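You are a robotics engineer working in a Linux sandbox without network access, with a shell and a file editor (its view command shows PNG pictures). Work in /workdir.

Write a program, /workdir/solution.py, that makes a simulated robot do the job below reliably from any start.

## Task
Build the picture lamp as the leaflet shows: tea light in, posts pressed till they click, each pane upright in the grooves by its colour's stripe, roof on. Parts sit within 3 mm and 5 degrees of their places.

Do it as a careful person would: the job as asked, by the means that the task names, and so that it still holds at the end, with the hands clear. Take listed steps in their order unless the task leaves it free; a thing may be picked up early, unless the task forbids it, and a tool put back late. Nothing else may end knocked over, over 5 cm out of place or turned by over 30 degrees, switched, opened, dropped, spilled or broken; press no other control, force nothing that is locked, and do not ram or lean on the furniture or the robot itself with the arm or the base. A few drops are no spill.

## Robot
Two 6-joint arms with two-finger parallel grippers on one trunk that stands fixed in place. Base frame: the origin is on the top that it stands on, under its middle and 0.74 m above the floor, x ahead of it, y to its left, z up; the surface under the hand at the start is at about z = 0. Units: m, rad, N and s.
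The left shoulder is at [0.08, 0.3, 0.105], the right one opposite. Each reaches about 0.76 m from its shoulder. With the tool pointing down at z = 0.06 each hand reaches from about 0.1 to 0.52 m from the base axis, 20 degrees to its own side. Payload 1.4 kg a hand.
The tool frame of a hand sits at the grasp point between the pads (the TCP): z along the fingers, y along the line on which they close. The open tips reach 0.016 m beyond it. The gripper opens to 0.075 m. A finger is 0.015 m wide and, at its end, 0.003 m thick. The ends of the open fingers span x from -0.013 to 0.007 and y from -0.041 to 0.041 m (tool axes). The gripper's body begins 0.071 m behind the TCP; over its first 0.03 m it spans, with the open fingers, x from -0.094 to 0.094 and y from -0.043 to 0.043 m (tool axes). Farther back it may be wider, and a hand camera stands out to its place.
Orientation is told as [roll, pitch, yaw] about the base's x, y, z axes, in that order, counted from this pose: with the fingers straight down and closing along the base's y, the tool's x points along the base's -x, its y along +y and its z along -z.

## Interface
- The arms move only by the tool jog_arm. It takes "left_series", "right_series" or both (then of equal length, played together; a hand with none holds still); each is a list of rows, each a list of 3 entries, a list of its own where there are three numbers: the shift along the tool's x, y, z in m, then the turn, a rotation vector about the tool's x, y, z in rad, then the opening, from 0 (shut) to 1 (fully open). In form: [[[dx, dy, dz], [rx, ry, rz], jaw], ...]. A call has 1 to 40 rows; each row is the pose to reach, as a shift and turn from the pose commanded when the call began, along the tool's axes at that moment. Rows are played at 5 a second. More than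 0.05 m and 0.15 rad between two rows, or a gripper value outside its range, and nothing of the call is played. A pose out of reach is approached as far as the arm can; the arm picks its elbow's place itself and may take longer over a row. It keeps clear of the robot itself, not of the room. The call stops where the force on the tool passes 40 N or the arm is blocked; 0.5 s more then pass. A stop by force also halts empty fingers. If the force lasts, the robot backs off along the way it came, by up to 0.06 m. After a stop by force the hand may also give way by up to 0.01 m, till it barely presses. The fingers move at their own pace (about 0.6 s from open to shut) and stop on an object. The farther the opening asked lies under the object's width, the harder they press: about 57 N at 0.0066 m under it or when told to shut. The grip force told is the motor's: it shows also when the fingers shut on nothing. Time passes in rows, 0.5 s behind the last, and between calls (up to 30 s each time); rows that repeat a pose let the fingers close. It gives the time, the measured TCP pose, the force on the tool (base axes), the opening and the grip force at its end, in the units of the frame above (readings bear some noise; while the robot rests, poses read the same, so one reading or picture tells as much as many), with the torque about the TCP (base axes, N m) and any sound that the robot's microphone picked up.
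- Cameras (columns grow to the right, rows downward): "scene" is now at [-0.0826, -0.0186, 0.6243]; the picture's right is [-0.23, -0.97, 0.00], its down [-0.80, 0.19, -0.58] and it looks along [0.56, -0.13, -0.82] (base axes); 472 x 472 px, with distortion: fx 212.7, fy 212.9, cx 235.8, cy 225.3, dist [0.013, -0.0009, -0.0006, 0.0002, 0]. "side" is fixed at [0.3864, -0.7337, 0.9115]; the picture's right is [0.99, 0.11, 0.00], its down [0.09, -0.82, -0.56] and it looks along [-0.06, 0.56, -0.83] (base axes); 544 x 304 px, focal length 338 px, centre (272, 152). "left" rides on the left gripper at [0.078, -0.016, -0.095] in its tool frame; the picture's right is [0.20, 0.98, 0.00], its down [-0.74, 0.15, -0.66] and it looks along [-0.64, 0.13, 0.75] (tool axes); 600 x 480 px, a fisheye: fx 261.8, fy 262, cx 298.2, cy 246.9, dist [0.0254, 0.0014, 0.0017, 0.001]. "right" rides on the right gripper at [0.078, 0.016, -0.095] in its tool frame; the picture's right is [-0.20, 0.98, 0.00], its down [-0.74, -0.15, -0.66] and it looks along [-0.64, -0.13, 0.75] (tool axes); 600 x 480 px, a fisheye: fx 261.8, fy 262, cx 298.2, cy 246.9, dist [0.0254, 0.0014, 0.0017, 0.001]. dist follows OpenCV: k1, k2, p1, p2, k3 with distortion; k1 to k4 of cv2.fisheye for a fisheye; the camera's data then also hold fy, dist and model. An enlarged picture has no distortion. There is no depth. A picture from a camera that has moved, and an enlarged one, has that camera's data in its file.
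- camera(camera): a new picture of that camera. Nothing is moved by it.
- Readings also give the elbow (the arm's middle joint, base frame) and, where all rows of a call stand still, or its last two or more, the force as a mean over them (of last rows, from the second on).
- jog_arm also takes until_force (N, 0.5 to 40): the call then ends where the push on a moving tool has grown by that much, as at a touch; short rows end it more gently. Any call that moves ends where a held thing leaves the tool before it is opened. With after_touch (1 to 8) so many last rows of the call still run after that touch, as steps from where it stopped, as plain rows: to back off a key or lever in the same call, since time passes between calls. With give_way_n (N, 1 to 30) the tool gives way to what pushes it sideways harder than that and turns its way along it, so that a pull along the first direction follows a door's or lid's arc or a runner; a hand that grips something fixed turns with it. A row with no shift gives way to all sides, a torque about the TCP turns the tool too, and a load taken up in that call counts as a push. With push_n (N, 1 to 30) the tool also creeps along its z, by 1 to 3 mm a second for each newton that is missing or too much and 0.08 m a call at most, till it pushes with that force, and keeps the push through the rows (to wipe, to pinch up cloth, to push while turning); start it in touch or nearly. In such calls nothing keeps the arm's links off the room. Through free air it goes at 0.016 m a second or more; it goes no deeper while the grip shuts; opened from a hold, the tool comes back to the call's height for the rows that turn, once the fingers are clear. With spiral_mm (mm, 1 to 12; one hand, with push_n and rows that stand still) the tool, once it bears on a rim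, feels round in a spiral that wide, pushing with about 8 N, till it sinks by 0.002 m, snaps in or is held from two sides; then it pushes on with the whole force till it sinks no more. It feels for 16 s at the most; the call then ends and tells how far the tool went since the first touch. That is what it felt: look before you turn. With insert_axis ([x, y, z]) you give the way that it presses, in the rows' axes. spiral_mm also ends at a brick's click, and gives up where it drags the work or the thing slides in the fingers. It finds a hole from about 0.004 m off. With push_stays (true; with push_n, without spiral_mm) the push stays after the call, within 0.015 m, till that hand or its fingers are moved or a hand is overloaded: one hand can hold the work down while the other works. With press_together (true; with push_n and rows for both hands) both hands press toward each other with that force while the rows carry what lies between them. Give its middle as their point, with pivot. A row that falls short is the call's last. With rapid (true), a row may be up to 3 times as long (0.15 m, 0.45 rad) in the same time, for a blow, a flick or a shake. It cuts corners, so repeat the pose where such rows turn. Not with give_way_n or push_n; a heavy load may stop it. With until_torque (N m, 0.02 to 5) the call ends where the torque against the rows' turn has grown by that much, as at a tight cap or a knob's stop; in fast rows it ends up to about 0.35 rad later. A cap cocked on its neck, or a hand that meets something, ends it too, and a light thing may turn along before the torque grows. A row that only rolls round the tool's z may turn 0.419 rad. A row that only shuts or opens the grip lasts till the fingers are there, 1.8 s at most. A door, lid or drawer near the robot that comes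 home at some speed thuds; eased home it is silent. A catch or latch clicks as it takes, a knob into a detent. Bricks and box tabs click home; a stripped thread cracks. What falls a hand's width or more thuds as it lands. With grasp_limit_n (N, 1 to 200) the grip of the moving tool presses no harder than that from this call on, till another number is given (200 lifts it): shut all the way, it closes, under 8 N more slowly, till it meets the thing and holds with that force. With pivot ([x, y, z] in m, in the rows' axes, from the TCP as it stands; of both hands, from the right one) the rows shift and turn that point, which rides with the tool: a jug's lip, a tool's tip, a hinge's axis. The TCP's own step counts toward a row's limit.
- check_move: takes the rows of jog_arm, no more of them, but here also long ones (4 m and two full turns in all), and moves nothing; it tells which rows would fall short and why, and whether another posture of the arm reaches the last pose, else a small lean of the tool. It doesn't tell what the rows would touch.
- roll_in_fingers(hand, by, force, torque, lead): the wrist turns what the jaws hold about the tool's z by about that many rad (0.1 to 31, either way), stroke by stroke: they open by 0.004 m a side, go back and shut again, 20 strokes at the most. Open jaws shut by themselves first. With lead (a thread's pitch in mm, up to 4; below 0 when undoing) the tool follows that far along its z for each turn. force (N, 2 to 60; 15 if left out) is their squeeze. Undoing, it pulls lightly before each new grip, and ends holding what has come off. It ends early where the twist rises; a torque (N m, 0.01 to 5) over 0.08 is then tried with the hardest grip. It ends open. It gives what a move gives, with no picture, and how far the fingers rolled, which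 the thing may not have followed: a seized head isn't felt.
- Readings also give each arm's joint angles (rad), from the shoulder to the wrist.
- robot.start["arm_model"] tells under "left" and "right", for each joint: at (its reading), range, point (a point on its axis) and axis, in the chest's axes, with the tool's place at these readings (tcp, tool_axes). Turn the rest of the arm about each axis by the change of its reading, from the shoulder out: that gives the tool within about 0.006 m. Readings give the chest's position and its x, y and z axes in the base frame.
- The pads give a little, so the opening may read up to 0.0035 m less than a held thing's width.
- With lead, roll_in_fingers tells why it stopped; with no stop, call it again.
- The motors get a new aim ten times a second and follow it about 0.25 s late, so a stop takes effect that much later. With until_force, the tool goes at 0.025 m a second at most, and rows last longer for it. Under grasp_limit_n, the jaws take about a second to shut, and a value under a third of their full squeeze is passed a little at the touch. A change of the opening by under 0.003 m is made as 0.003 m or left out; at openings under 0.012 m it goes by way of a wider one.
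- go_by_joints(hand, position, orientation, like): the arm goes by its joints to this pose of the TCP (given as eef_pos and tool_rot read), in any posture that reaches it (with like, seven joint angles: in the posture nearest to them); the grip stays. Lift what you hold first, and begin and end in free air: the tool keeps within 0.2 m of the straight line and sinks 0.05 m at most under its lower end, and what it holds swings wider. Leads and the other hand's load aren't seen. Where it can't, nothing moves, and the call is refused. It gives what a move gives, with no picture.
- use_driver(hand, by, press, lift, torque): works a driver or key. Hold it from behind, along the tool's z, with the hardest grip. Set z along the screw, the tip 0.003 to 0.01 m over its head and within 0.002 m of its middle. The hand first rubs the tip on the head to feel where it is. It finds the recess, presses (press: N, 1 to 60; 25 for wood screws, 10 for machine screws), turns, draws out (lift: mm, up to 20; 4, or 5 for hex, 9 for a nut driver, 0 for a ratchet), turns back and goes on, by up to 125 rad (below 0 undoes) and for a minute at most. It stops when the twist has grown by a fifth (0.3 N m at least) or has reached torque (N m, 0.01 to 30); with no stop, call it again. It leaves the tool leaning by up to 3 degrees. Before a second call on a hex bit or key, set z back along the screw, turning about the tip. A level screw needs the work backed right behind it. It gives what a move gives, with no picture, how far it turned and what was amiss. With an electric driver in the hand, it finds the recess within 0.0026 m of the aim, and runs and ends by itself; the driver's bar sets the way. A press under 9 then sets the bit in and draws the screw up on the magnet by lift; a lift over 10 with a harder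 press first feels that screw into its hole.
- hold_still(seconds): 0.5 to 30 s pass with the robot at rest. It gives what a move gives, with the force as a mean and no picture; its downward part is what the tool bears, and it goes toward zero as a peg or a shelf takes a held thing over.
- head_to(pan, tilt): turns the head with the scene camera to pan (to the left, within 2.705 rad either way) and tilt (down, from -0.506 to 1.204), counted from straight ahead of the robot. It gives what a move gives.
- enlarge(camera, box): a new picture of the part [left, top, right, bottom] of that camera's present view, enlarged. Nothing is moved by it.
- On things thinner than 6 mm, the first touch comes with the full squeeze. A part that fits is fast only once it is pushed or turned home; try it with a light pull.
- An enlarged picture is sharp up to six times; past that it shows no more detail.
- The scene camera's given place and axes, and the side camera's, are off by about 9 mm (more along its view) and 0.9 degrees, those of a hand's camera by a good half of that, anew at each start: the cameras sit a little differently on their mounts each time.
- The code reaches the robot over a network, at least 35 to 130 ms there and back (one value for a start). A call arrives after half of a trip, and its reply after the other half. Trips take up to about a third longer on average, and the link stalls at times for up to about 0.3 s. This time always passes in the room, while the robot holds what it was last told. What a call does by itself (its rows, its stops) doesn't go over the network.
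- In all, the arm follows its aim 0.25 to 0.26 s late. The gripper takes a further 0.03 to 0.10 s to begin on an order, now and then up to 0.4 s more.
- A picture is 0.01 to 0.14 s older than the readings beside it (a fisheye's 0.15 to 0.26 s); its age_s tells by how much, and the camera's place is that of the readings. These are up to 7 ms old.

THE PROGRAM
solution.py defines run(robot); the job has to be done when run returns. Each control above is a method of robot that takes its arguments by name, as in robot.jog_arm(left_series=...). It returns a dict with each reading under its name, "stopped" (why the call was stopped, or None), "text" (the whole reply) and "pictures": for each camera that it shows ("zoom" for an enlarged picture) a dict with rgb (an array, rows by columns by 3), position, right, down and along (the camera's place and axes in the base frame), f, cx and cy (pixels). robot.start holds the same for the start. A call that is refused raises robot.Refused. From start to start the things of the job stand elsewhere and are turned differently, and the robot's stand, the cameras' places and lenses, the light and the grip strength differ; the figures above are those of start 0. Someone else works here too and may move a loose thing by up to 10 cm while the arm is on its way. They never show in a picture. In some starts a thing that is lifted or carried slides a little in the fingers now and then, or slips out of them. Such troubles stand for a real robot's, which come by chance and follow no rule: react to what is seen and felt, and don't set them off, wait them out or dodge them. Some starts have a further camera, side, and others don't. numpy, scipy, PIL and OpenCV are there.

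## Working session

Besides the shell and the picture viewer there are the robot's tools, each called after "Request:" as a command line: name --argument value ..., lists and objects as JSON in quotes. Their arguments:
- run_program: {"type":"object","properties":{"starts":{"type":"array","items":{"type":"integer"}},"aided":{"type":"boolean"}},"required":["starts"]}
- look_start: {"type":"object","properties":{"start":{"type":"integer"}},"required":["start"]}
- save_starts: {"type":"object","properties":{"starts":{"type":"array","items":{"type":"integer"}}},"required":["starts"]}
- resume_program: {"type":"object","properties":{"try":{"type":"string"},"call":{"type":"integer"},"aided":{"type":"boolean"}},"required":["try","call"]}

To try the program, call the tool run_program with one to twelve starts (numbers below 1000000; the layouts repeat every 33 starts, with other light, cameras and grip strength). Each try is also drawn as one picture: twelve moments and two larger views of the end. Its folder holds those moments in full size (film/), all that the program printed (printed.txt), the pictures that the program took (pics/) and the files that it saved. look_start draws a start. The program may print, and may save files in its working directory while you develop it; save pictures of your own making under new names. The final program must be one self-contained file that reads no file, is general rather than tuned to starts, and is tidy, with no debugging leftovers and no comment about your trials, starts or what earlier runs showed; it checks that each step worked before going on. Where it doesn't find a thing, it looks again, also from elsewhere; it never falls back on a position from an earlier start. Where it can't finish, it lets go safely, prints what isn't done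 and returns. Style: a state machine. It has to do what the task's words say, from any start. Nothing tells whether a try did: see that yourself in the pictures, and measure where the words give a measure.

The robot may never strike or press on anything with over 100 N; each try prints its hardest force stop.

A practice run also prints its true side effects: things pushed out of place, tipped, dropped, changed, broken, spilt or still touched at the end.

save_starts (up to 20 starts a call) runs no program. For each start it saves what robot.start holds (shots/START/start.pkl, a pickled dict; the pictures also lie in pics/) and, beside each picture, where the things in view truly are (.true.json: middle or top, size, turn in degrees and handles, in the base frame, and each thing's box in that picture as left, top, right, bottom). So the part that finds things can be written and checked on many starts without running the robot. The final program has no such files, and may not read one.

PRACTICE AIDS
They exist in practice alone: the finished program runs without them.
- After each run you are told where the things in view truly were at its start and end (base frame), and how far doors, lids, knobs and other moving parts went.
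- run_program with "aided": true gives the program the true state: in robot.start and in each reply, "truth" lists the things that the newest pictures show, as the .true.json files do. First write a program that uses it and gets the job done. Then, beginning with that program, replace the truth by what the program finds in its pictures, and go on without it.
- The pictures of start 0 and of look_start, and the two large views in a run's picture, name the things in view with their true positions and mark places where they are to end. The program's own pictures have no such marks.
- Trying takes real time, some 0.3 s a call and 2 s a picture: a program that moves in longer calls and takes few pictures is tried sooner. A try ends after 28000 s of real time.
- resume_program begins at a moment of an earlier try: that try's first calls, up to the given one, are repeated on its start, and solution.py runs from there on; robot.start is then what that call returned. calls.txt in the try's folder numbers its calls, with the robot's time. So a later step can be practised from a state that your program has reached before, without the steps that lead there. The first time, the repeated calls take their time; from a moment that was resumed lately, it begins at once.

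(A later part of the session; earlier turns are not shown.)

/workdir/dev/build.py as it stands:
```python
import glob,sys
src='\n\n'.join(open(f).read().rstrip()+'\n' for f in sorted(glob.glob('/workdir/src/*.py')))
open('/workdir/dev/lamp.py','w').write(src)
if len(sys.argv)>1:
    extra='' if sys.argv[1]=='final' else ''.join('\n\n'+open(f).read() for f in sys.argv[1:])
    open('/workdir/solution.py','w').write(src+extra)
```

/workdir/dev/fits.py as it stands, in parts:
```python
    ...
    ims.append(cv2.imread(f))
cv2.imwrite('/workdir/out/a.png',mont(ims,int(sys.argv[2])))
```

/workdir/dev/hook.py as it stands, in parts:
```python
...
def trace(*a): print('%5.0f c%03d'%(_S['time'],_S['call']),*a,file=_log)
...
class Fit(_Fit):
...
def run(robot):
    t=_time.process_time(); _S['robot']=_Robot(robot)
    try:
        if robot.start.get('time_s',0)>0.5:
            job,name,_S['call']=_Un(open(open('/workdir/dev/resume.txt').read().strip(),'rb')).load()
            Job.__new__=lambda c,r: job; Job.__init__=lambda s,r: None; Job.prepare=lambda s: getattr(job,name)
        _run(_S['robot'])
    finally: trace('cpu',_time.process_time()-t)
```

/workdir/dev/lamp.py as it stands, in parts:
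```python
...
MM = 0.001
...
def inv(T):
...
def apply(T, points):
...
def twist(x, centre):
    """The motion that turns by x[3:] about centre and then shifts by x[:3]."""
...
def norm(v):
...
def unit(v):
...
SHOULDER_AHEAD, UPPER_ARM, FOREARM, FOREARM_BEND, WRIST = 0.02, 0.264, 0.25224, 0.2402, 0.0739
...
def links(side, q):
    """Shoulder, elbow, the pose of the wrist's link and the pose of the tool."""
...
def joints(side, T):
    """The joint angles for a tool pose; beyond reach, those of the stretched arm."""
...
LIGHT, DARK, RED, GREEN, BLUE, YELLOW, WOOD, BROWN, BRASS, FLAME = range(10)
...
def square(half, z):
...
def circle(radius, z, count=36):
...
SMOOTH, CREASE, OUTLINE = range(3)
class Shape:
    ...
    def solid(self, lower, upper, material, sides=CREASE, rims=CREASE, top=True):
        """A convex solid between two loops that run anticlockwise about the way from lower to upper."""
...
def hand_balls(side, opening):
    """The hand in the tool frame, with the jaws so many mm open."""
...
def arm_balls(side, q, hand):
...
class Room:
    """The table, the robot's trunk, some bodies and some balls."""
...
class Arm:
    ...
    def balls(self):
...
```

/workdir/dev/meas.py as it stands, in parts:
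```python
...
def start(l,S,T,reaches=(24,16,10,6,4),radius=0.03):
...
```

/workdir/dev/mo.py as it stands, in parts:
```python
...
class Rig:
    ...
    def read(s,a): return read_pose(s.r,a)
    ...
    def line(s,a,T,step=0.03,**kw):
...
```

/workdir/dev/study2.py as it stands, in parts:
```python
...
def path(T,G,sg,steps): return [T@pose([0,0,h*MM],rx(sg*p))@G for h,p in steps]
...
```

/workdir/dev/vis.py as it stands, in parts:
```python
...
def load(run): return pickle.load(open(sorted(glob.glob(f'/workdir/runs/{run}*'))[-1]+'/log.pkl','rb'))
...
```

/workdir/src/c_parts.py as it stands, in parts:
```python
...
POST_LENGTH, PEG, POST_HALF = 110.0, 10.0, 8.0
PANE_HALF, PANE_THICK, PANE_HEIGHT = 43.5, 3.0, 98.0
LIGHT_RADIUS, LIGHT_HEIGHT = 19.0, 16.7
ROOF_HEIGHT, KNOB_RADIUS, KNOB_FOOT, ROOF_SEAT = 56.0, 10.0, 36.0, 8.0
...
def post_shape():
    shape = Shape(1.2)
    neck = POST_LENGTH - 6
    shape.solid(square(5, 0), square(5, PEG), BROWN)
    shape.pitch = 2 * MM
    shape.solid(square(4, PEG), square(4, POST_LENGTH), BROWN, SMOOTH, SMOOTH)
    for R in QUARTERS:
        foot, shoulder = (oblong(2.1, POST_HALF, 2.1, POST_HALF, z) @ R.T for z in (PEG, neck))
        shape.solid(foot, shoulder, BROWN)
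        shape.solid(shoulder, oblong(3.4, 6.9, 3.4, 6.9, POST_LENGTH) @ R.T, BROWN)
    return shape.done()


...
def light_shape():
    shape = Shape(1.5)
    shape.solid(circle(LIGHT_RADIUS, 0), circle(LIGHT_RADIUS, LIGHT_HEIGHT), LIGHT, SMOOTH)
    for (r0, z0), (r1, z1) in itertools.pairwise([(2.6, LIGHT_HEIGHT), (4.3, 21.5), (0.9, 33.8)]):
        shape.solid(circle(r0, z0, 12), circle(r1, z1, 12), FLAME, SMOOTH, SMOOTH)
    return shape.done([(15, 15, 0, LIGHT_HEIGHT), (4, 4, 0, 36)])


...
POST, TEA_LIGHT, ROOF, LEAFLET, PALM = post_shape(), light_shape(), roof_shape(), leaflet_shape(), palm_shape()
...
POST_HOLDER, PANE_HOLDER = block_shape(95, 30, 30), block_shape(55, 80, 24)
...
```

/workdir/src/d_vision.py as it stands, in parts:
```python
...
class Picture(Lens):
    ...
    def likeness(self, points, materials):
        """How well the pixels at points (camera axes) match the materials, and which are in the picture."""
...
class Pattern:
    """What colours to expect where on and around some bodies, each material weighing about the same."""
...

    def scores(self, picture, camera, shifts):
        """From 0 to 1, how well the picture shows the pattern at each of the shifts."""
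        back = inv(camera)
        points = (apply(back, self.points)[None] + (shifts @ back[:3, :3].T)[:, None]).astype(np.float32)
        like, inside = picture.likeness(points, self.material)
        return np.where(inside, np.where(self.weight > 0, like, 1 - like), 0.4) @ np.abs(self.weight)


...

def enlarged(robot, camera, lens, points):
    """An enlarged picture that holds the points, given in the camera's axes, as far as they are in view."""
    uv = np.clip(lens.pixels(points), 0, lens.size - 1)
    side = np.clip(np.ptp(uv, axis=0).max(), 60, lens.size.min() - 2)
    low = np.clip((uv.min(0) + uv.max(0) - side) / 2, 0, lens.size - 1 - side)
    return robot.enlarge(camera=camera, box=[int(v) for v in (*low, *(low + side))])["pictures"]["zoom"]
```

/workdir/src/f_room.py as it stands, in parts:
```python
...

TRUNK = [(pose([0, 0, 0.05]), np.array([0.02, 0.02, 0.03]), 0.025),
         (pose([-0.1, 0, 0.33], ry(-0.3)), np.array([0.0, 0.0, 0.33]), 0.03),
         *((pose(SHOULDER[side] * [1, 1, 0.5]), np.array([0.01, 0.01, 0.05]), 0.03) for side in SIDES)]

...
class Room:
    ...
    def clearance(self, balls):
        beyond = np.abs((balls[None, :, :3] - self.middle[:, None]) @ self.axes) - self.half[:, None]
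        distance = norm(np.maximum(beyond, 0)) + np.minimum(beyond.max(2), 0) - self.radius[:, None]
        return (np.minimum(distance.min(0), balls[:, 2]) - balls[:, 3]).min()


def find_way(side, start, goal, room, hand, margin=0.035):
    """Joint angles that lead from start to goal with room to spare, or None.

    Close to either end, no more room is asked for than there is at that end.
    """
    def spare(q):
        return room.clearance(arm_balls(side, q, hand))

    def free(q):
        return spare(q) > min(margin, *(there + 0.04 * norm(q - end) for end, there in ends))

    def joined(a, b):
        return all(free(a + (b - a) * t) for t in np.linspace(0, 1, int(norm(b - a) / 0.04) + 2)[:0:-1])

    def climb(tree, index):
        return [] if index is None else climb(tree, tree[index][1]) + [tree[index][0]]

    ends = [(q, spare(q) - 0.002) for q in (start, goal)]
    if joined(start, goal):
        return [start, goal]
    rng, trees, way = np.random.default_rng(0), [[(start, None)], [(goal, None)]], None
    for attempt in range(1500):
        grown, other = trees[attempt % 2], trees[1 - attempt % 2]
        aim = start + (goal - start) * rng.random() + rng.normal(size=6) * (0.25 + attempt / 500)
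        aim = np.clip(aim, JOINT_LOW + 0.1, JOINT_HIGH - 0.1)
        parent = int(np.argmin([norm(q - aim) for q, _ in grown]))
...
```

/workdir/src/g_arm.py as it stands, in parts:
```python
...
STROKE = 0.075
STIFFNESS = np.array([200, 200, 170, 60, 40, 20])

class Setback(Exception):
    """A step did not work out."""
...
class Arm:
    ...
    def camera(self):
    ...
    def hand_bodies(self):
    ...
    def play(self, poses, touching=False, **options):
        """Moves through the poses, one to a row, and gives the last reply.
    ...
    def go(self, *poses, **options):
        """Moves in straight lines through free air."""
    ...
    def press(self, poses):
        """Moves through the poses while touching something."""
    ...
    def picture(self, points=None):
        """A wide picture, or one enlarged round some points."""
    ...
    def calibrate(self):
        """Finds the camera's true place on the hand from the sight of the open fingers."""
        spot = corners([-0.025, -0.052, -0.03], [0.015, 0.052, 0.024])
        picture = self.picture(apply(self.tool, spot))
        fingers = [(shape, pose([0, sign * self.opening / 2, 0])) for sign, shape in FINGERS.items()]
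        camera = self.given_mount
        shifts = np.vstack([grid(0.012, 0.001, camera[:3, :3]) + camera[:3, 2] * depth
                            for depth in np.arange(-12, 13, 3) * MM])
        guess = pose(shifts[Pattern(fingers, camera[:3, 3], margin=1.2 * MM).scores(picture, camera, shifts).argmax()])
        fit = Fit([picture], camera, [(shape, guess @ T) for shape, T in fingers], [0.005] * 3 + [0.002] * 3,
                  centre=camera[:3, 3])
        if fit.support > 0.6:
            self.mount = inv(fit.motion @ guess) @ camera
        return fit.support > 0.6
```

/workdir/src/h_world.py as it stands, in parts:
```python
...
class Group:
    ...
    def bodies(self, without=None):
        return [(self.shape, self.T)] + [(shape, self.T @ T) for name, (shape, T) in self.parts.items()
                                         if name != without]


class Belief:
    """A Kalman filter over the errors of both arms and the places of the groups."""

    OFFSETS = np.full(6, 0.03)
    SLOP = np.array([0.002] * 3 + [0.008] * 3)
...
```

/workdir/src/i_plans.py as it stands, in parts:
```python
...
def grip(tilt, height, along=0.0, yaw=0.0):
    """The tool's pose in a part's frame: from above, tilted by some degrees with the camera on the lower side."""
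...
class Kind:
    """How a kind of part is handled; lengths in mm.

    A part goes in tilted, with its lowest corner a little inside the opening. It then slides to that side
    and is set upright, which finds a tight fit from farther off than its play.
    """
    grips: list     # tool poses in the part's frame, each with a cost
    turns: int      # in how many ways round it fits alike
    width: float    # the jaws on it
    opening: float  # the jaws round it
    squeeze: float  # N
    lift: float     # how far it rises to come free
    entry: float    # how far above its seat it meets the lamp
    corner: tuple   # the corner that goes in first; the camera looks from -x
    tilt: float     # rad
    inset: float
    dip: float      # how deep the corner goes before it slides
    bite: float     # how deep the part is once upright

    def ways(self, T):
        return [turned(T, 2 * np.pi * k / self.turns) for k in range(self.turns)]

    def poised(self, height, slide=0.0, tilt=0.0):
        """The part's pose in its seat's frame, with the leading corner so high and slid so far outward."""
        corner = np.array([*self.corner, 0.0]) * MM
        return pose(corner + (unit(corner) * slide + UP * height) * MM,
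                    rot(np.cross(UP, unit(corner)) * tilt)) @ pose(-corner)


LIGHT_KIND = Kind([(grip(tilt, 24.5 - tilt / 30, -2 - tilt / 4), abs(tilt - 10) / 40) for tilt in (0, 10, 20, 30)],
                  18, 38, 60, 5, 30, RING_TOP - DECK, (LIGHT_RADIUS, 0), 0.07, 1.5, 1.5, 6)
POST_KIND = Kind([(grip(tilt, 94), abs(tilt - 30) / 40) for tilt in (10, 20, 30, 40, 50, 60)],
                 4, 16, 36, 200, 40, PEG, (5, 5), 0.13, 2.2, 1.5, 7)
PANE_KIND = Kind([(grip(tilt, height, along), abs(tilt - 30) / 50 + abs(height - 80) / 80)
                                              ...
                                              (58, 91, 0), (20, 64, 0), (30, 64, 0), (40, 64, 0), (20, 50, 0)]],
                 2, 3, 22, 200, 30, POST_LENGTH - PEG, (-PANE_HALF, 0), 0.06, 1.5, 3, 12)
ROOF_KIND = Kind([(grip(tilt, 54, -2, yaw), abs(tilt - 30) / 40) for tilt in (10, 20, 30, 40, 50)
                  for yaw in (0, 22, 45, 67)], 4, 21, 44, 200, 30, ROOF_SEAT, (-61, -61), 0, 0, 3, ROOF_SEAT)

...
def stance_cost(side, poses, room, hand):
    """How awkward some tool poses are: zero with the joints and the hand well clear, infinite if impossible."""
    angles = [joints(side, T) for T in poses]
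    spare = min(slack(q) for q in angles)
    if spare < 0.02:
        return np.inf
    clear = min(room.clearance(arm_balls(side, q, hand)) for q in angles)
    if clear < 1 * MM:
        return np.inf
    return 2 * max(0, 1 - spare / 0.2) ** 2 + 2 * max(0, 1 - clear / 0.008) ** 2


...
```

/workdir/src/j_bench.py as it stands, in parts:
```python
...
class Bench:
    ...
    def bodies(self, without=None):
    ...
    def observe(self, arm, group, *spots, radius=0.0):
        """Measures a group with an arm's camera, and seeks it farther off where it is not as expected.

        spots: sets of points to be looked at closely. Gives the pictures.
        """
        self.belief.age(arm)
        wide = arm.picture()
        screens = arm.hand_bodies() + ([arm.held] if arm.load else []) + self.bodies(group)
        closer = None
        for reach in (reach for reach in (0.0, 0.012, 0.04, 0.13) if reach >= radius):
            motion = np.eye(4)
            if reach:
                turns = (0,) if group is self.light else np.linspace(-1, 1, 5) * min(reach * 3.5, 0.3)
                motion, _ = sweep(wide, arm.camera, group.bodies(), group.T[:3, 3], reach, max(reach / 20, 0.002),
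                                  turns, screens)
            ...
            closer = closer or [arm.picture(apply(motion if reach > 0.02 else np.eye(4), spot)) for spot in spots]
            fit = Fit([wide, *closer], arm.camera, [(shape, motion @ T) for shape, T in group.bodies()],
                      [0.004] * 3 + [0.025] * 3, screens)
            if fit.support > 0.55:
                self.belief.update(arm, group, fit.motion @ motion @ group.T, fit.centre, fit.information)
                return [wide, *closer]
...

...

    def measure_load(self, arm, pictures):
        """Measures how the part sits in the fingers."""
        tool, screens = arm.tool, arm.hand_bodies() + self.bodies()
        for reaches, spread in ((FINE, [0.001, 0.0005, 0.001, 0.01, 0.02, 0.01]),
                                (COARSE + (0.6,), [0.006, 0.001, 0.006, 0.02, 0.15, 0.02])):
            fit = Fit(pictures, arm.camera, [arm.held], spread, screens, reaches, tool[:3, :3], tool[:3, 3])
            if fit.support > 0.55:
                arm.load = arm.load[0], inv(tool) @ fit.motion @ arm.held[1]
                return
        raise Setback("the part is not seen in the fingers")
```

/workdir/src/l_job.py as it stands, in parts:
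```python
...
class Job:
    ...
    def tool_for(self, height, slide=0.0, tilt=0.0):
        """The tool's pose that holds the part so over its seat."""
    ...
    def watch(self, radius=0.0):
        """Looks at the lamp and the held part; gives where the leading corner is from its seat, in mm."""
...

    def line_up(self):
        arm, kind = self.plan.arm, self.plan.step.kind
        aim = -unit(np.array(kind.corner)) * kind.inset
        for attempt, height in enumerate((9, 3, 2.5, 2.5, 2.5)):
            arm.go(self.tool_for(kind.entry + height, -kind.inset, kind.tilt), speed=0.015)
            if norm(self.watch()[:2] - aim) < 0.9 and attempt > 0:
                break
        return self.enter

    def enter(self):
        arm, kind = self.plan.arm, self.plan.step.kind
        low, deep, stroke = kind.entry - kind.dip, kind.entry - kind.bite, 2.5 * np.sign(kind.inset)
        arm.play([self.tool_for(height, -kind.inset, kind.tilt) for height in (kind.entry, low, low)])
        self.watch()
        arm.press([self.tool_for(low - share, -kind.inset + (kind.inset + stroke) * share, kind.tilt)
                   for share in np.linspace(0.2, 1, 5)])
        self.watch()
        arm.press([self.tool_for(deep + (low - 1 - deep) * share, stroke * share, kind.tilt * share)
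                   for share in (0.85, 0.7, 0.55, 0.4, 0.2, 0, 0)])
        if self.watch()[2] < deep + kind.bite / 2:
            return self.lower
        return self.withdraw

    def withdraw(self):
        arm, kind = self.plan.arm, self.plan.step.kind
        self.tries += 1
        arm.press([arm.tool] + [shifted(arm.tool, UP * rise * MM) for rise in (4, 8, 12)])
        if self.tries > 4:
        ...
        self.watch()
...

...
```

Request:
run_program --starts '[2]'

```text
start 2: the program crashed; ended at 10 s after 4 calls; force stops 0; side effects: none; picture: runs/018_start2/film.png
truly, at the start (base frame, m): picture lamp base middle [0.394, 0.323, 0.013], turned 164.0 degrees; electric tea light middle [0.142, 0.273, 0.018], turned 175.0 degrees; red picture pane middle [0.326, 0.082, 0.054], turned -96.0 degrees; blue picture pane middle [0.245, 0.091, 0.054], turned -96.0 degrees; green picture pane middle [0.371, 0.077, 0.054], turned -96.0 degrees; yellow picture pane middle [0.287, 0.086, 0.054], turned -96.0 degrees; picture lamp roof middle [0.461, 0.645, 0.028], turned -67.0 degrees; corner post middle [0.319, 0.682, 0.06], turned -131.0 degrees; corner post middle [0.289, 0.648, 0.06], turned -131.0 degrees; corner post middle [0.26, 0.614, 0.06], turned -131.0 degrees; corner post middle [0.23, 0.58, 0.06], turned -131.0 degrees; snake plant middle [0.598, -0.282, 0.25], turned -74.0 degrees; picture lamp leaflet middle [0.645, 0.313, 0.133], turned -94.0 degrees; pane holder middle [0.307, 0.084, 0.012], turned -96.0 degrees; post holder middle [0.275, 0.631, 0.015], turned -131.0 degrees
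truly, at the end (base frame, m): picture lamp base middle [0.394, 0.323, 0.013], turned 164.0 degrees; electric tea light middle [0.142, 0.273, 0.018], turned 175.0 degrees; red picture pane middle [0.326, 0.082, 0.054], turned -96.0 degrees; blue picture pane middle [0.245, 0.091, 0.054], turned -96.0 degrees; green picture pane middle [0.371, 0.077, 0.054], turned -96.0 degrees; yellow picture pane middle [0.287, 0.086, 0.054], turned -96.0 degrees; picture lamp roof middle [0.461, 0.645, 0.028], turned -67.0 degrees; corner post middle [0.319, 0.682, 0.06], turned -131.0 degrees; corner post middle [0.289, 0.648, 0.06], turned -131.0 degrees; corner post middle [0.26, 0.614, 0.06], turned -131.0 degrees; corner post middle [0.23, 0.58, 0.06], turned -131.0 degrees
Traceback (most recent call last):
  File "solution.py", line 1516, in run
    job=Job(robot); job.prepare(); rng=np.random.default_rng(0); data=[]
                    ~~~~~~~~~~~^^
  File "solution.py", line 1242, in prepare
    return self.survey
           ^^^^^^^^^^^
AttributeError: 'Job' object has no attribute 'survey'
```

```bash
cd /workdir && sed -i 's/    job=Job(robot); job.prepare()/    Job.survey=None; job=Job(robot); job.prepare()/' dev/exp3.py && python3 dev/build.py dev/exp3.py
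```

```text
(no output)
```

Request:
run_program --starts '[2]'

```text
start 2: the program ran to its end; ended at 48 s after 504 calls; force stops 0; side effects: none; picture: runs/019_start2/film.png
truly, at the start (base frame, m): picture lamp base middle [0.394, 0.323, 0.013], turned 164.0 degrees; electric tea light middle [0.142, 0.273, 0.018], turned 175.0 degrees; red picture pane middle [0.326, 0.082, 0.054], turned -96.0 degrees; blue picture pane middle [0.245, 0.091, 0.054], turned -96.0 degrees; green picture pane middle [0.371, 0.077, 0.054], turned -96.0 degrees; yellow picture pane middle [0.287, 0.086, 0.054], turned -96.0 degrees; picture lamp roof middle [0.461, 0.645, 0.028], turned -67.0 degrees; corner post middle [0.319, 0.682, 0.06], turned -131.0 degrees; corner post middle [0.289, 0.648, 0.06], turned -131.0 degrees; corner post middle [0.26, 0.614, 0.06], turned -131.0 degrees; corner post middle [0.23, 0.58, 0.06], turned -131.0 degrees; snake plant middle [0.598, -0.282, 0.25], turned -74.0 degrees; picture lamp leaflet middle [0.645, 0.313, 0.133], turned -94.0 degrees; pane holder middle [0.307, 0.084, 0.012], turned -96.0 degrees; post holder middle [0.275, 0.631, 0.015], turned -131.0 degrees
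truly, at the end (base frame, m): picture lamp base middle [0.394, 0.323, 0.013], turned 164.0 degrees; electric tea light middle [0.142, 0.273, 0.018], turned 175.0 degrees; red picture pane middle [0.326, 0.082, 0.054], turned -96.0 degrees; blue picture pane middle [0.245, 0.091, 0.054], turned -96.0 degrees; green picture pane middle [0.371, 0.077, 0.054], turned -96.0 degrees; yellow picture pane middle [0.287, 0.086, 0.054], turned -96.0 degrees; picture lamp roof middle [0.461, 0.645, 0.028], turned -67.0 degrees; corner post middle [0.319, 0.682, 0.06], turned -131.0 degrees; corner post middle [0.289, 0.648, 0.06], turned -131.0 degrees; corner post middle [0.26, 0.614, 0.06], turned -131.0 degrees; corner post middle [0.23, 0.58, 0.06], turned -131.0 degrees
```

```bash
cd /workdir && cat > dev/t.py <<'E'
import sys,pickle,re,collections; sys.path.insert(0,'/workdir/dev')
from lamp import *
np.set_printoptions(precision=0,suppress=True,linewidth=200)
d=pickle.load(open('runs/019_start2/d.pkl','rb'))
print(collections.Counter(re.sub(r'[-\d.]+','#',t)[:230] for _,_,t in d).most_common(5))
bad=np.array(['body' in t for _,_,t in d]); print(bad.mean())
room=Room([]); rows=[]
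for (side,T,t),b in zip(d,bad):
    q=joints(side,T); balls=arm_balls(side,q,hand_balls(side,60)); balls[:,2]+=0
    beyond=np.abs((balls[None,:,:3]-room.middle[:,None])@room.axes)-room.half[:,None]
    dist=norm(np.maximum(beyond,0))+np.minimum(beyond.max(2),0)-room.radius[:,None]-balls[:,3]
    S,E,W,_=links(side,q); h=balls[:-9]
    tt=np.clip((h[:,:3]-S)@(E-S)/UPPER_ARM**2,0,1); du=norm(h[:,:3]-S-np.outer(tt,E-S))-h[:,3]
    rows.append([*dist.min(1)[:2],dist.min(1)[2:].min(),du.min(),tt[du.argmin()],du.argmin(),b,q[2],q[1]])
rows=np.array(rows)
import matplotlib; matplotlib.use('Agg'); import matplotlib.pyplot as plt
f,ax=plt.subplots(1,3,figsize=(15,5))
ax[0].scatter(rows[:,2]*1e3,rows[:,3]*1e3,c=np.where(bad,'r','g'),s=8); ax[0].set(xlabel='base',ylabel='upper arm')
ax[1].scatter(rows[:,0]*1e3,rows[:,1]*1e3,c=np.where(bad,'r','g'),s=8); ax[1].set(xlabel='foot',ylabel='mast')
ax[2].scatter(rows[:,7],rows[:,3]*1e3,c=np.where(bad,'r','g'),s=8); ax[2].set(xlabel='elbow',ylabel='upper arm')
plt.savefig('out/a.png',dpi=75,bbox_inches='tight')
E
python3 dev/t.py
```

```text
[('every row is in reach', 340), ("left hand would fall short: row # (row #: the arm would meet the robot's body; short by # m and # rad; no clear posture reaches the last pose from here; it does with the tool turned by [#, #, #] rad about the base axes)", 35), ("right hand would fall short: row # (row #: the arm would meet the robot's body; short by # m and # rad; no clear posture reaches the last pose from here; it does with the tool turned by [#, #, #] rad about the base axes)", 30), ("right hand would fall short: row # (row #: the arm would meet the robot's body; short by # m and # rad; no clear posture reaches the last pose from here)", 24), ("left hand would fall short: row # (row #: the arm would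 meet the robot's body; short by # m and # rad; no clear posture reaches the last pose from here)", 15)]
0.228Traceback (most recent call last):
  File "/workdir/dev/t.py", line 16, in <module>
    import matplotlib; matplotlib.use('Agg'); import matplotlib.pyplot as plt
    ^^^^^^^^^^^^^^^^^
ModuleNotFoundError: No module named 'matplotlib'
```

```bash
cd /workdir && python3 - <<'E'
s=open('dev/t.py').read()
s=s[:s.index('import matplotlib')].replace("print(collections","#").replace("; print(bad.mean())","")+'''
im=np.full((420,1260,3),255,'u1')
for k,(a,b,sx,ox) in enumerate([(2,3,2500,60),(0,1,1500,60),(7,3,150,-80)]):
    for r,bd in zip(rows,bad): cv2.circle(im,(int(k*420+np.clip(ox+r[a]*sx,0,410)),int(380-np.clip(r[b]*(2500 if b==3 else 1500),-35,375))),2,(0,0,255) if bd else (0,160,0),-1)
    cv2.line(im,(k*420+60,0),(k*420+60,420),(0,0,0)); cv2.line(im,(k*420,380),(k*420+410,380),(0,0,0))
cv2.imwrite('out/a.png',im)
print(collections.Counter(re.sub(r'[-\\d.]+','#',t)[:90] for (_,_,t),b in zip(d,bad) if not b).most_common(5))
'''
open('dev/t.py','w').write(s)
E
python3 dev/t.py
```

```text
[('every row is in reach', 340), ('left hand would fall short: row # (row #: joint # at its end (# is at the shoulder); short', 25), ('right hand would fall short: row # (row #: joint # at its end (# is at the shoulder); shor', 20), ("right hand would fall short: row # (row #: the arm can't take that pose from this posture;", 1)]
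```

View /workdir/out/a.png

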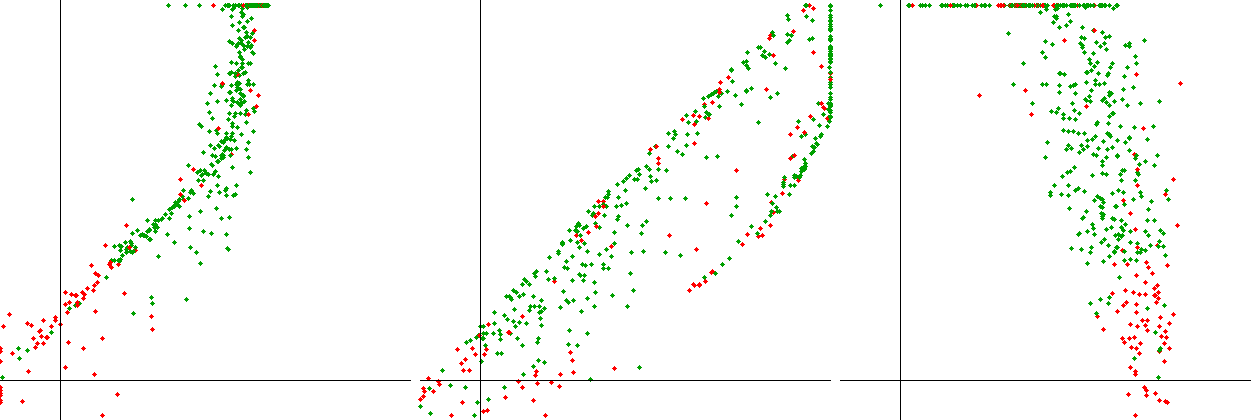

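```bash
cd /workdir && python3 - <<'E'
s=open('dev/t.py').read()
s=s[:s.index('im=np.full')]+'''
np.set_printoptions(precision=2)
ok=(rows[:,2]>.025)&(rows[:,3]>.05)&(rows[:,1]>.02)&(rows[:,0]>.01)
print('ok',ok.sum(),'bad among ok',(ok&bad).sum(),'good among not ok',(~ok&~bad).sum())
n=0
for (side,T,t),r,o in zip(d,rows,ok):
    if o and 'every' not in t:
        n+=1
        if n<24: print(side[0],joints(side,T),(r[:4]*1000).round().astype(int),t[38:175])
'''
open('dev/t.py','w').write(s)
E
python3 dev/t.py; python3 -c "
import pickle;s=pickle.load(open('/workdir/shots/0/start.pkl','rb'));print([j['range'] for j in s['arm_model']['left']['joints']] if 'joints' in s['arm_model']['left'] else s['arm_model']['left'])"
```

```text
ok 338 bad among ok 11 good among not ok 59
l [ 0.18 -0.84  2.47  1.48 -0.79 -1.53] [226 184  26  55]  1: joint 4 at its end (1 is at the shoulder); short by 0.185 m and 0.803 rad; no clear posture reaches the last pose from here; it does 
l [-1.57  0.45  1.61  0.95 -0.47 -1.27] [ 19  31  82 270]  1: the arm would meet the robot's body; short by 0.134 m and 0.227 rad; another posture of the arm reaches the last pose)
l [ 0.66 -0.82  2.38  1.46 -0.56 -1.34] [194 109  27  53]  1: joint 4 at its end (1 is at the shoulder); short by 0.228 m and 1.152 rad; no clear posture reaches the last pose from here; it does 
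l [-0.3  -0.64  2.5   1.14  0.31  1.14] [193 228  36  60]  1: the arm would meet the robot's body; short by 0.007 m and 0.035 rad; no clear posture reaches the last pose from here; it does with t
l [-1.74 -0.38  2.52  0.9   0.14  0.91] [28 43 53 84]  1: the arm would meet the robot's body; short by 0.054 m and 0.262 rad; another posture of the arm reaches the last pose)
r [ 0.22 -0.46  2.42  1.45 -0.66 -1.99] [190 219  32  58] w 1: joint 4 at its end (1 is at the shoulder); short by 0.21 m and 1.082 rad; no clear posture reaches the last pose from here; it does 
l [ 1.02 -0.55  2.12  1.48 -0.42 -1.34] [211 136  63  99]  1: joint 4 at its end (1 is at the shoulder); short by 0.2 m and 1.222 rad; another posture of the arm reaches the last pose)
l [-1.09 -0.27  1.87  1.5  -0.13 -1.3 ] [124  85  73 147]  1: joint 4 at its end (1 is at the shoulder); short by 0.18 m and 0.628 rad; another posture of the arm reaches the last pose)
r [ 1.58 -0.43  2.13  1.45  0.14  1.59] [ 69  70  68 107] w 1: joint 4 at its end (1 is at the shoulder); short by 0.267 m and 0.785 rad; another posture of the arm reaches the last pose)
r [-1.86 -0.13  2.15  1.36 -0.55 -2.  ] [265 246  76 134] w 1: joint 4 at its end (1 is at the shoulder); short by 0.277 m and 0.524 rad; another posture of the arm reaches the last pose)
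r [ 1.65 -0.29  1.9   1.4   0.08  0.55] [ 77  59  72 129] w 1: joint 4 at its end (1 is at the shoulder); short by 0.201 m and 0.75 rad; another posture of the arm reaches the last pose)
r [ 1.16 -0.79  2.7   0.87  0.83  1.11] [119 144  48  74] w 1: the arm would meet the robot's body; short by 0.021 m and 0.035 rad; no clear posture reaches the last pose from here; it does with 
l [-1.54 -0.14  2.14  1.34  0.5   1.98] [ 13  33  76 137]  1: joint 4 at its end (1 is at the shoulder); short by 0.42 m and 2.251 rad; another posture of the arm reaches the last pose)
r [-0.63 -0.4   2.    1.51 -0.14 -1.3 ] [238 183  68 115] w 1: joint 4 at its end (1 is at the shoulder); short by 0.105 m and 0.454 rad; another posture of the arm reaches the last pose)
r [ 1.29 -0.87  2.78  0.45  0.24  0.24] [ 82 119  27  62] w 1: the arm would meet the robot's body; short by 0.14 m and 0.332 rad; no clear posture reaches the last pose from here; it does with t
l [ 0.85 -0.54  2.59  1.17 -0.73 -1.69] [217 142  34  58]  1: joint 4 at its end (1 is at the shoulder); short by 0.304 m and 1.553 rad; no clear posture reaches the last pose from here)
r [ 1.34 -0.5   2.52  1.01 -0.22 -1.1 ] [64 96 56 78] w 1: the arm would meet the robot's body; short by 0.039 m and 0.192 rad; no clear posture reaches the last pose from here)
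r [ 1.69  0.49  1.45  1.04 -0.04 -0.26] [ 20  32  82 192] w 1: the arm would meet the robot's body; short by 0.091 m and 0.314 rad; another posture of the arm reaches the last pose)
r [-1.33 -0.57  2.41  1.25 -0.06 -0.88] [203 134  30  52] w 1: the arm would meet the robot's body; short by 0.025 m and 0.07 rad; no clear posture reaches the last pose from here; it does with t
l [-1.34 -0.25  2.2   1.4  -0.51 -1.99] [ 23  47  73 113]  1: joint 4 at its end (1 is at the shoulder); short by 0.173 m and 0.454 rad; another posture of the arm reaches the last pose)
r [ 1.58  0.36  1.37  1.46 -0.15 -1.86] [ 41  36  81 224] w 1: joint 4 at its end (1 is at the shoulder); short by 0.443 m and 2.286 rad; another posture of the arm reaches the last pose)
r [ 1.79 -0.43  2.1   1.3   0.09  0.5 ] [ 88  56  68 104] w 1: joint 4 at its end (1 is at the shoulder); short by 0.19 m and 0.698 rad; another posture of the arm reaches the last pose)
l [-1.39 -0.57  2.63  0.82  0.61  1.14] [37 69 51 86]  1: joint 4 at its end (1 is at the shoulder); short by 0.335 m and 1.606 rad; another posture of the arm reaches the last pose)
{'at': [0.00401, 0.43389, 0.0, 1.26676, 1.43955, 1.56504, 0.00925], 'range': [[-2.58309, 3.01942], [-1.53589, 2.05949], [0.0, 0.0], [0.03491, 3.05433], [-1.53589, 1.53589], [0.03491, 3.10669], [-2.05949, 2.05949]], 'point': [[0.06, 0.3, -0.0409], [0.08, 0.2999, 0.0], [0.08, 0.2999, 0.0], [0.191, 0.2995, 0.2396], [0.4417, 0.2984, 0.2673], [0.4813, 0.2983, 0.1934], [0.4419, 0.2983, 0.158]], 'axis': [[0.0, 0.0, -1.0], [0.004, 1.0, 0.0], [0.0, 0.0, 0.0], [0.004, 1.0, 0.0], [0.004, 1.0, 0.0], [1.0, -0.004, 0.0013], [-0.0013, 0.0057, 1.0]], 'slides': [False, False, False, False, False, False, False], 'tcp': [0.398, 0.2973, 0.027], 'tool_axes': [[-1.0, -0.0053, -0.0013], [-0.0053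, 1.0, -0.0057], [0.0013, -0.0057, -1.0]]}
```

```bash
cd /workdir && python3 - <<'E'
def sub(p,*pairs):
    p='/workdir/src/'+p; s=open(p).read()
    for a,b in zip(pairs[::2],pairs[1::2]):
        assert s.count(a)==1,(p,a,s.count(a)); s=s.replace(a,b)
    open(p,'w').write(s)
open('/workdir/dev/ed.py','w').write('''def sub(p,*pairs):
    p=p if p.startswith('/') else '/workdir/src/'+p; s=open(p).read()
    for a,b in zip(pairs[::2],pairs[1::2]):
        assert s.count(a)==1,(p,a,s.count(a)); s=s.replace(a,b)
    open(p,'w').write(s)
def between(p,a,b,new):
    p=p if p.startswith('/') else '/workdir/src/'+p; s=open(p).read()
    assert s.count(a)==1,(p,a,s.count(a)); i=s.index(a); j=s.index(b,i+1) if b else len(s)
    open(p,'w').write(s[:i]+new+s[j:])
''')
exec(open('/workdir/dev/ed.py').read())
sub('c_parts.py','19.0, 16.7','19.0, 18.7','(4.3, 21.5), (0.9, 33.8)','(4.3, 23.5), (0.9, 35.8)',
 '''    shape.solid(square(5, 0), square(5, PEG), BROWN)
''','''    shape.solid(square(5, 0), square(5, PEG), BROWN, rims=SMOOTH)
''')
sub('i_plans.py','grip(tilt, 24.5 - tilt / 30','grip(tilt, 25 - tilt / 30',
 '''    dip: float      # how deep the corner goes before it slides
''','''    dip: float      # how deep the corner goes before it slides
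    stroke: float   # how far past its place it is sent sliding
''','0.07, 1.5, 1.5, 6)','0.08, 2, 1.5, 2, 6)','0.13, 2.2, 1.5, 7)','0.28, 3, 1.1, 2.5, 7)','0.06, 1.5, 3, 12)','0.06, 1.5, 3, 1.5, 12)','0, 0, 3, ROOF_SEAT)','0, 0, 3, 0, ROOF_SEAT)',
 'min(room.clearance(arm_balls(side, q, hand)) for q in angles)','min(room.spare(side, q, hand) for q in angles)')
sub('f_room.py','np.array([0.02, 0.02, 0.03]), 0.025)','np.array([0.02, 0.02, 0.03]), 0.035)','np.array([0.0, 0.0, 0.33]), 0.03)','np.array([0.0, 0.0, 0.33]), 0.05)','np.array([0.01, 0.01, 0.05]), 0.03)','np.array([0.01, 0.01, 0.05]), 0.045)',
'''- balls[:, 3]).min()
''','''- balls[:, 3]).min()

    def spare(self, side, q, hand):
        """The room to spare round an arm, also between its hand and its own upper arm."""
        shoulder, elbow, _, tool = links(side, q)
        points, axis = apply(tool, hand[:, :3]) - shoulder, unit(elbow - shoulder)
        apart = norm(points - np.outer(np.clip(points @ axis, 0, UPPER_ARM), axis)) - hand[:, 3] - 0.048
        return min(apart.min(), self.clearance(arm_balls(side, q, hand)))
''','''    def spare(q):
        return room.clearance(arm_balls(side, q, hand))

    def free(q):
        return spare(q) >''','''    def free(q):
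        return room.spare(side, q, hand) >''','[(q, spare(q) - 0.002)','[(q, room.spare(side, q, hand) - 0.002)')
between('d_vision.py','    def scores(self','def enlarged','''    def scores(self, picture, camera, motions):
        """From 0 to 1, how well the picture shows the pattern after each of the motions."""
        motions = (inv(camera) @ motions).astype(np.float32)
        points = self.points.astype(np.float32) @ motions[:, :3, :3].transpose(0, 2, 1) + motions[:, None, :3, 3]
        like, inside = picture.likeness(points, self.material)
        return np.where(inside, np.where(self.weight > 0, like, 1 - like), 0.4) @ np.abs(self.weight)


def grid(radius, step, axes=np.eye(3), levels=(0,)):
    """Shifts that fill a disc, or a stack of discs, as motions."""
    ticks = np.arange(-round(radius / step), round(radius / step) + 1) * step
    shifts = np.array(list(itertools.product(ticks, ticks, levels)))
    shifts = shifts[norm(shifts[:, :2]) <= radius + step / 2]
    motions = np.tile(np.eye(4), (len(shifts), 1, 1))
    motions[:, :3, 3] = shifts @ axes.T
    return motions


def sweep(picture, camera, bodies, centre, radius, step, turns=(0,), screens=()):
    """Slides and turns bodies over the table; gives the motion that fits the picture best, and its score."""
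    slides, best = grid(radius, step), (np.eye(4), -1)
    for turn in turns:
        swivel = twist(np.array([0, 0, 0, 0, 0, turn]), centre)
        pattern = Pattern([(shape, swivel @ T) for shape, T in bodies], camera[:3, 3], screens, max(step, 2.5 * MM))
        scores = pattern.scores(picture, camera, slides) - 0.01 * (norm(slides[:, :3, 3]) / radius) ** 2
        if scores.max() > best[1]:
            best = slides[scores.argmax()] @ swivel, scores.max()
    return best


''')
between('g_arm.py','        shifts = np.vstack([grid(0.012','        fit = Fit([picture], camera','''        slides = grid(0.012, 0.001, camera[:3, :3], np.arange(-12, 13, 3) * MM)
        guess = slides[Pattern(fingers, camera[:3, 3], margin=1.2 * MM).scores(picture, camera, slides).argmax()]
''')
sub('g_arm.py','[200, 200, 170, 60, 40, 20]','[200, 200, 170, 38, 25, 15]')
sub('h_world.py','''                                         if name != without]
''','''                                         if name != without]

    def split(self):
        """The bodies that are rigid with the group, and those that have play in it."""
        firm = [shape is self.shape or (shape is POST and self.shape is not POST_HOLDER) for shape, _ in self.bodies()]
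        return tuple([body for body, flag in zip(self.bodies(), firm) if flag == wanted] for wanted in (True, False))
''')
sub('j_bench.py','''            fit = Fit([wide, *closer], arm.camera, [(shape, motion @ T) for shape, T in group.bodies()],
                      [0.004] * 3 + [0.025] * 3, screens)
''','''            firm, loose = ([(shape, motion @ T) for shape, T in bodies] for bodies in group.split())
            fit = Fit([wide, *closer], arm.camera, firm, [0.004] * 3 + [0.025] * 3, screens + loose)
''')
between('j_bench.py','    def measure_load',None,'''    def measure_load(self, arm, pictures):
        """Measures how the part sits in the fingers, in which it may have swung or slid."""
        (shape, T), tool, screens = arm.held, arm.tool, arm.hand_bodies() + self.bodies()
        slips = np.array(list(itertools.product(np.linspace(-0.012, 0.012, 25), np.linspace(-0.25, 0.25, 51))))
        motions = np.array([twist(np.append(T[:3, 2] * slide, tool[:3, 1] * swing), tool[:3, 3])
                            for slide, swing in slips])
        pattern = Pattern([(shape, T)], arm.camera[:3, 3], screens, 1.2 * MM, 700)
        scores = sum(pattern.scores(picture, arm.camera, motions) for picture in pictures)
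        T = motions[(scores - norm(slips * [3, 0.2])).argmax()] @ T
        fit = Fit(pictures, arm.camera, [(shape, T)], [0.0007, 0.0005, 0.0007, 0.01, 0.02, 0.01], screens,
                  (2.5, 1.5, 1, 0.6, 0.4), tool[:3, :3], tool[:3, 3])
        if fit.support < 0.45:
            raise Setback("the part is not seen in the fingers")
        arm.load = shape, inv(tool) @ fit.motion @ T
''')
between('l_job.py','    def line_up','    def withdraw','''    def line_up(self):
        arm, kind = self.plan.arm, self.plan.step.kind
        aim = -unit(np.array(kind.corner)) * kind.inset
        for attempt, height in enumerate((9, 3, 2, 2)):
            arm.go(self.tool_for(kind.entry + height, -kind.inset, kind.tilt), speed=0.015)
            if norm(self.watch()[:2] - aim) < 1.3 and attempt > 0:
                break
        return self.enter

    def enter(self):
        arm, kind = self.plan.arm, self.plan.step.kind
        low = kind.entry - kind.dip
        for _ in range(3):
            arm.play([self.tool_for(low, -kind.inset, kind.tilt)] * 2)
            if self.watch()[2] < low + kind.dip / 2:
                break
        slides = [(low, -kind.inset / 2), (low, 0), (low - 0.3, kind.stroke / 2), (low - 0.7, kind.stroke)]
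        arm.press([self.tool_for(height, slide, kind.tilt) for height, slide in slides]
                  + [self.tool_for(low - 1.6, kind.stroke, kind.tilt), self.tool_for(low - 3, kind.stroke, kind.tilt * 0.8)])
        if self.watch()[2] > low - 1.3:
            return self.withdraw
        deep = kind.entry - kind.bite
        arm.press([self.tool_for(deep + (low - 3 - deep) * share, kind.stroke * share, kind.tilt * 0.8 * share ** 1.5)
                   for share in (0.8, 0.6, 0.4, 0.2, 0, 0)])
        return self.lower if self.watch()[2] < deep + 2.5 else self.withdraw

''')
sub('/workdir/dev/hook.py','''    finally: trace('cpu\'''','''    except Exception as e:
        import traceback; trace(traceback.format_exc()); print('DEV',repr(e))
    finally: trace('cpu\'''')
E
python3 dev/build.py dev/aid.py dev/hook.py && python3 dev/plan_all.py 0 2 4 8 14 17 18 22 25 31 32
```

```text
 0 T:r10/0.0 P:r30/0.0 P:r30/0.0 P:r30/0.0 P:r30/0.0 TURN-24(r0.0) g:r40z64/0.7 y:r30/0.0 b:r30/0.0 r:r30z64/0.4 R:r30/0.0 4s
 2 FAIL no arm can bring the tea light to its place 0s
 4 T:r20/0.3 P:r50/0.5 P:l40/0.2 P:l30/0.0 P:r30/0.0 b:l50z88/0.5 y:l40/0.2 r:r30/0.0 g:r40/0.2 R:r40/0.2 3s
 8 T:r10/0.0 P:r40/0.2 P:r30/0.0 P:r30/0.0 P:r40/0.2 FAIL no arm can bring the blue pane to its place 3s
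14 T:r10/0.0 P:l50/0.5 P:l40/0.2 P:l30/0.0 P:l30/0.0 b:r30/0.0 TURN-24(r0.0) r:l30z64/2.2 y:r30/0.0 g:r30z64/0.2 R:l30/0.0 4s
17 T:r10/0.0 P:r40/0.2 P:r30/0.0 P:r30/0.0 P:r40/0.2 TURN-40(r0.0) y:r30/0.1 b:r30/0.0 TURN+16(r0.0) r:r30/0.0 g:r20/0.3 R:r40/0.2 14s
18 T:r10/0.0 P:l40/0.2 P:l30/0.0 P:l30/0.0 P:r30/0.0 b:r20z50/1.0 r:r30/0.0 g:r20/0.3 y:r20z50/1.3 R:r30/0.0 3s
22 T:r20/0.3 P:r60/0.8 P:r50/0.5 P:r30/0.0 P:r50/0.5 g:r40z64/0.4 r:r30/0.0 TURN-16(r0.0) b:r50z88/0.5 y:r30/0.0 R:l40/0.2 5s
25 T:r10/0.1 P:r50/0.5 P:r40/0.2 P:r30/0.0 P:r40/0.2 TURN-40(r0.0) y:r40z64/0.4 b:r30/0.0 TURN+16(r0.0) r:r30/0.0 g:r30/0.0 R:r40/0.2 20s
31 T:r10/0.0 P:r30/0.0 P:r30/0.0 P:r30/0.0 P:r30/0.0 b:r58z91/2.7 r:r20z64/0.4 g:r30/0.0 y:r40/0.3 R:r30/0.0 3s
32 T:r10/0.0 P:l40/0.3 P:l50/0.5 P:l30/0.0 P:l30/0.0 b:l40/0.2 y:l30/0.0 g:l40/0.2 r:r30/0.0 R:l30/0.0 3s
```

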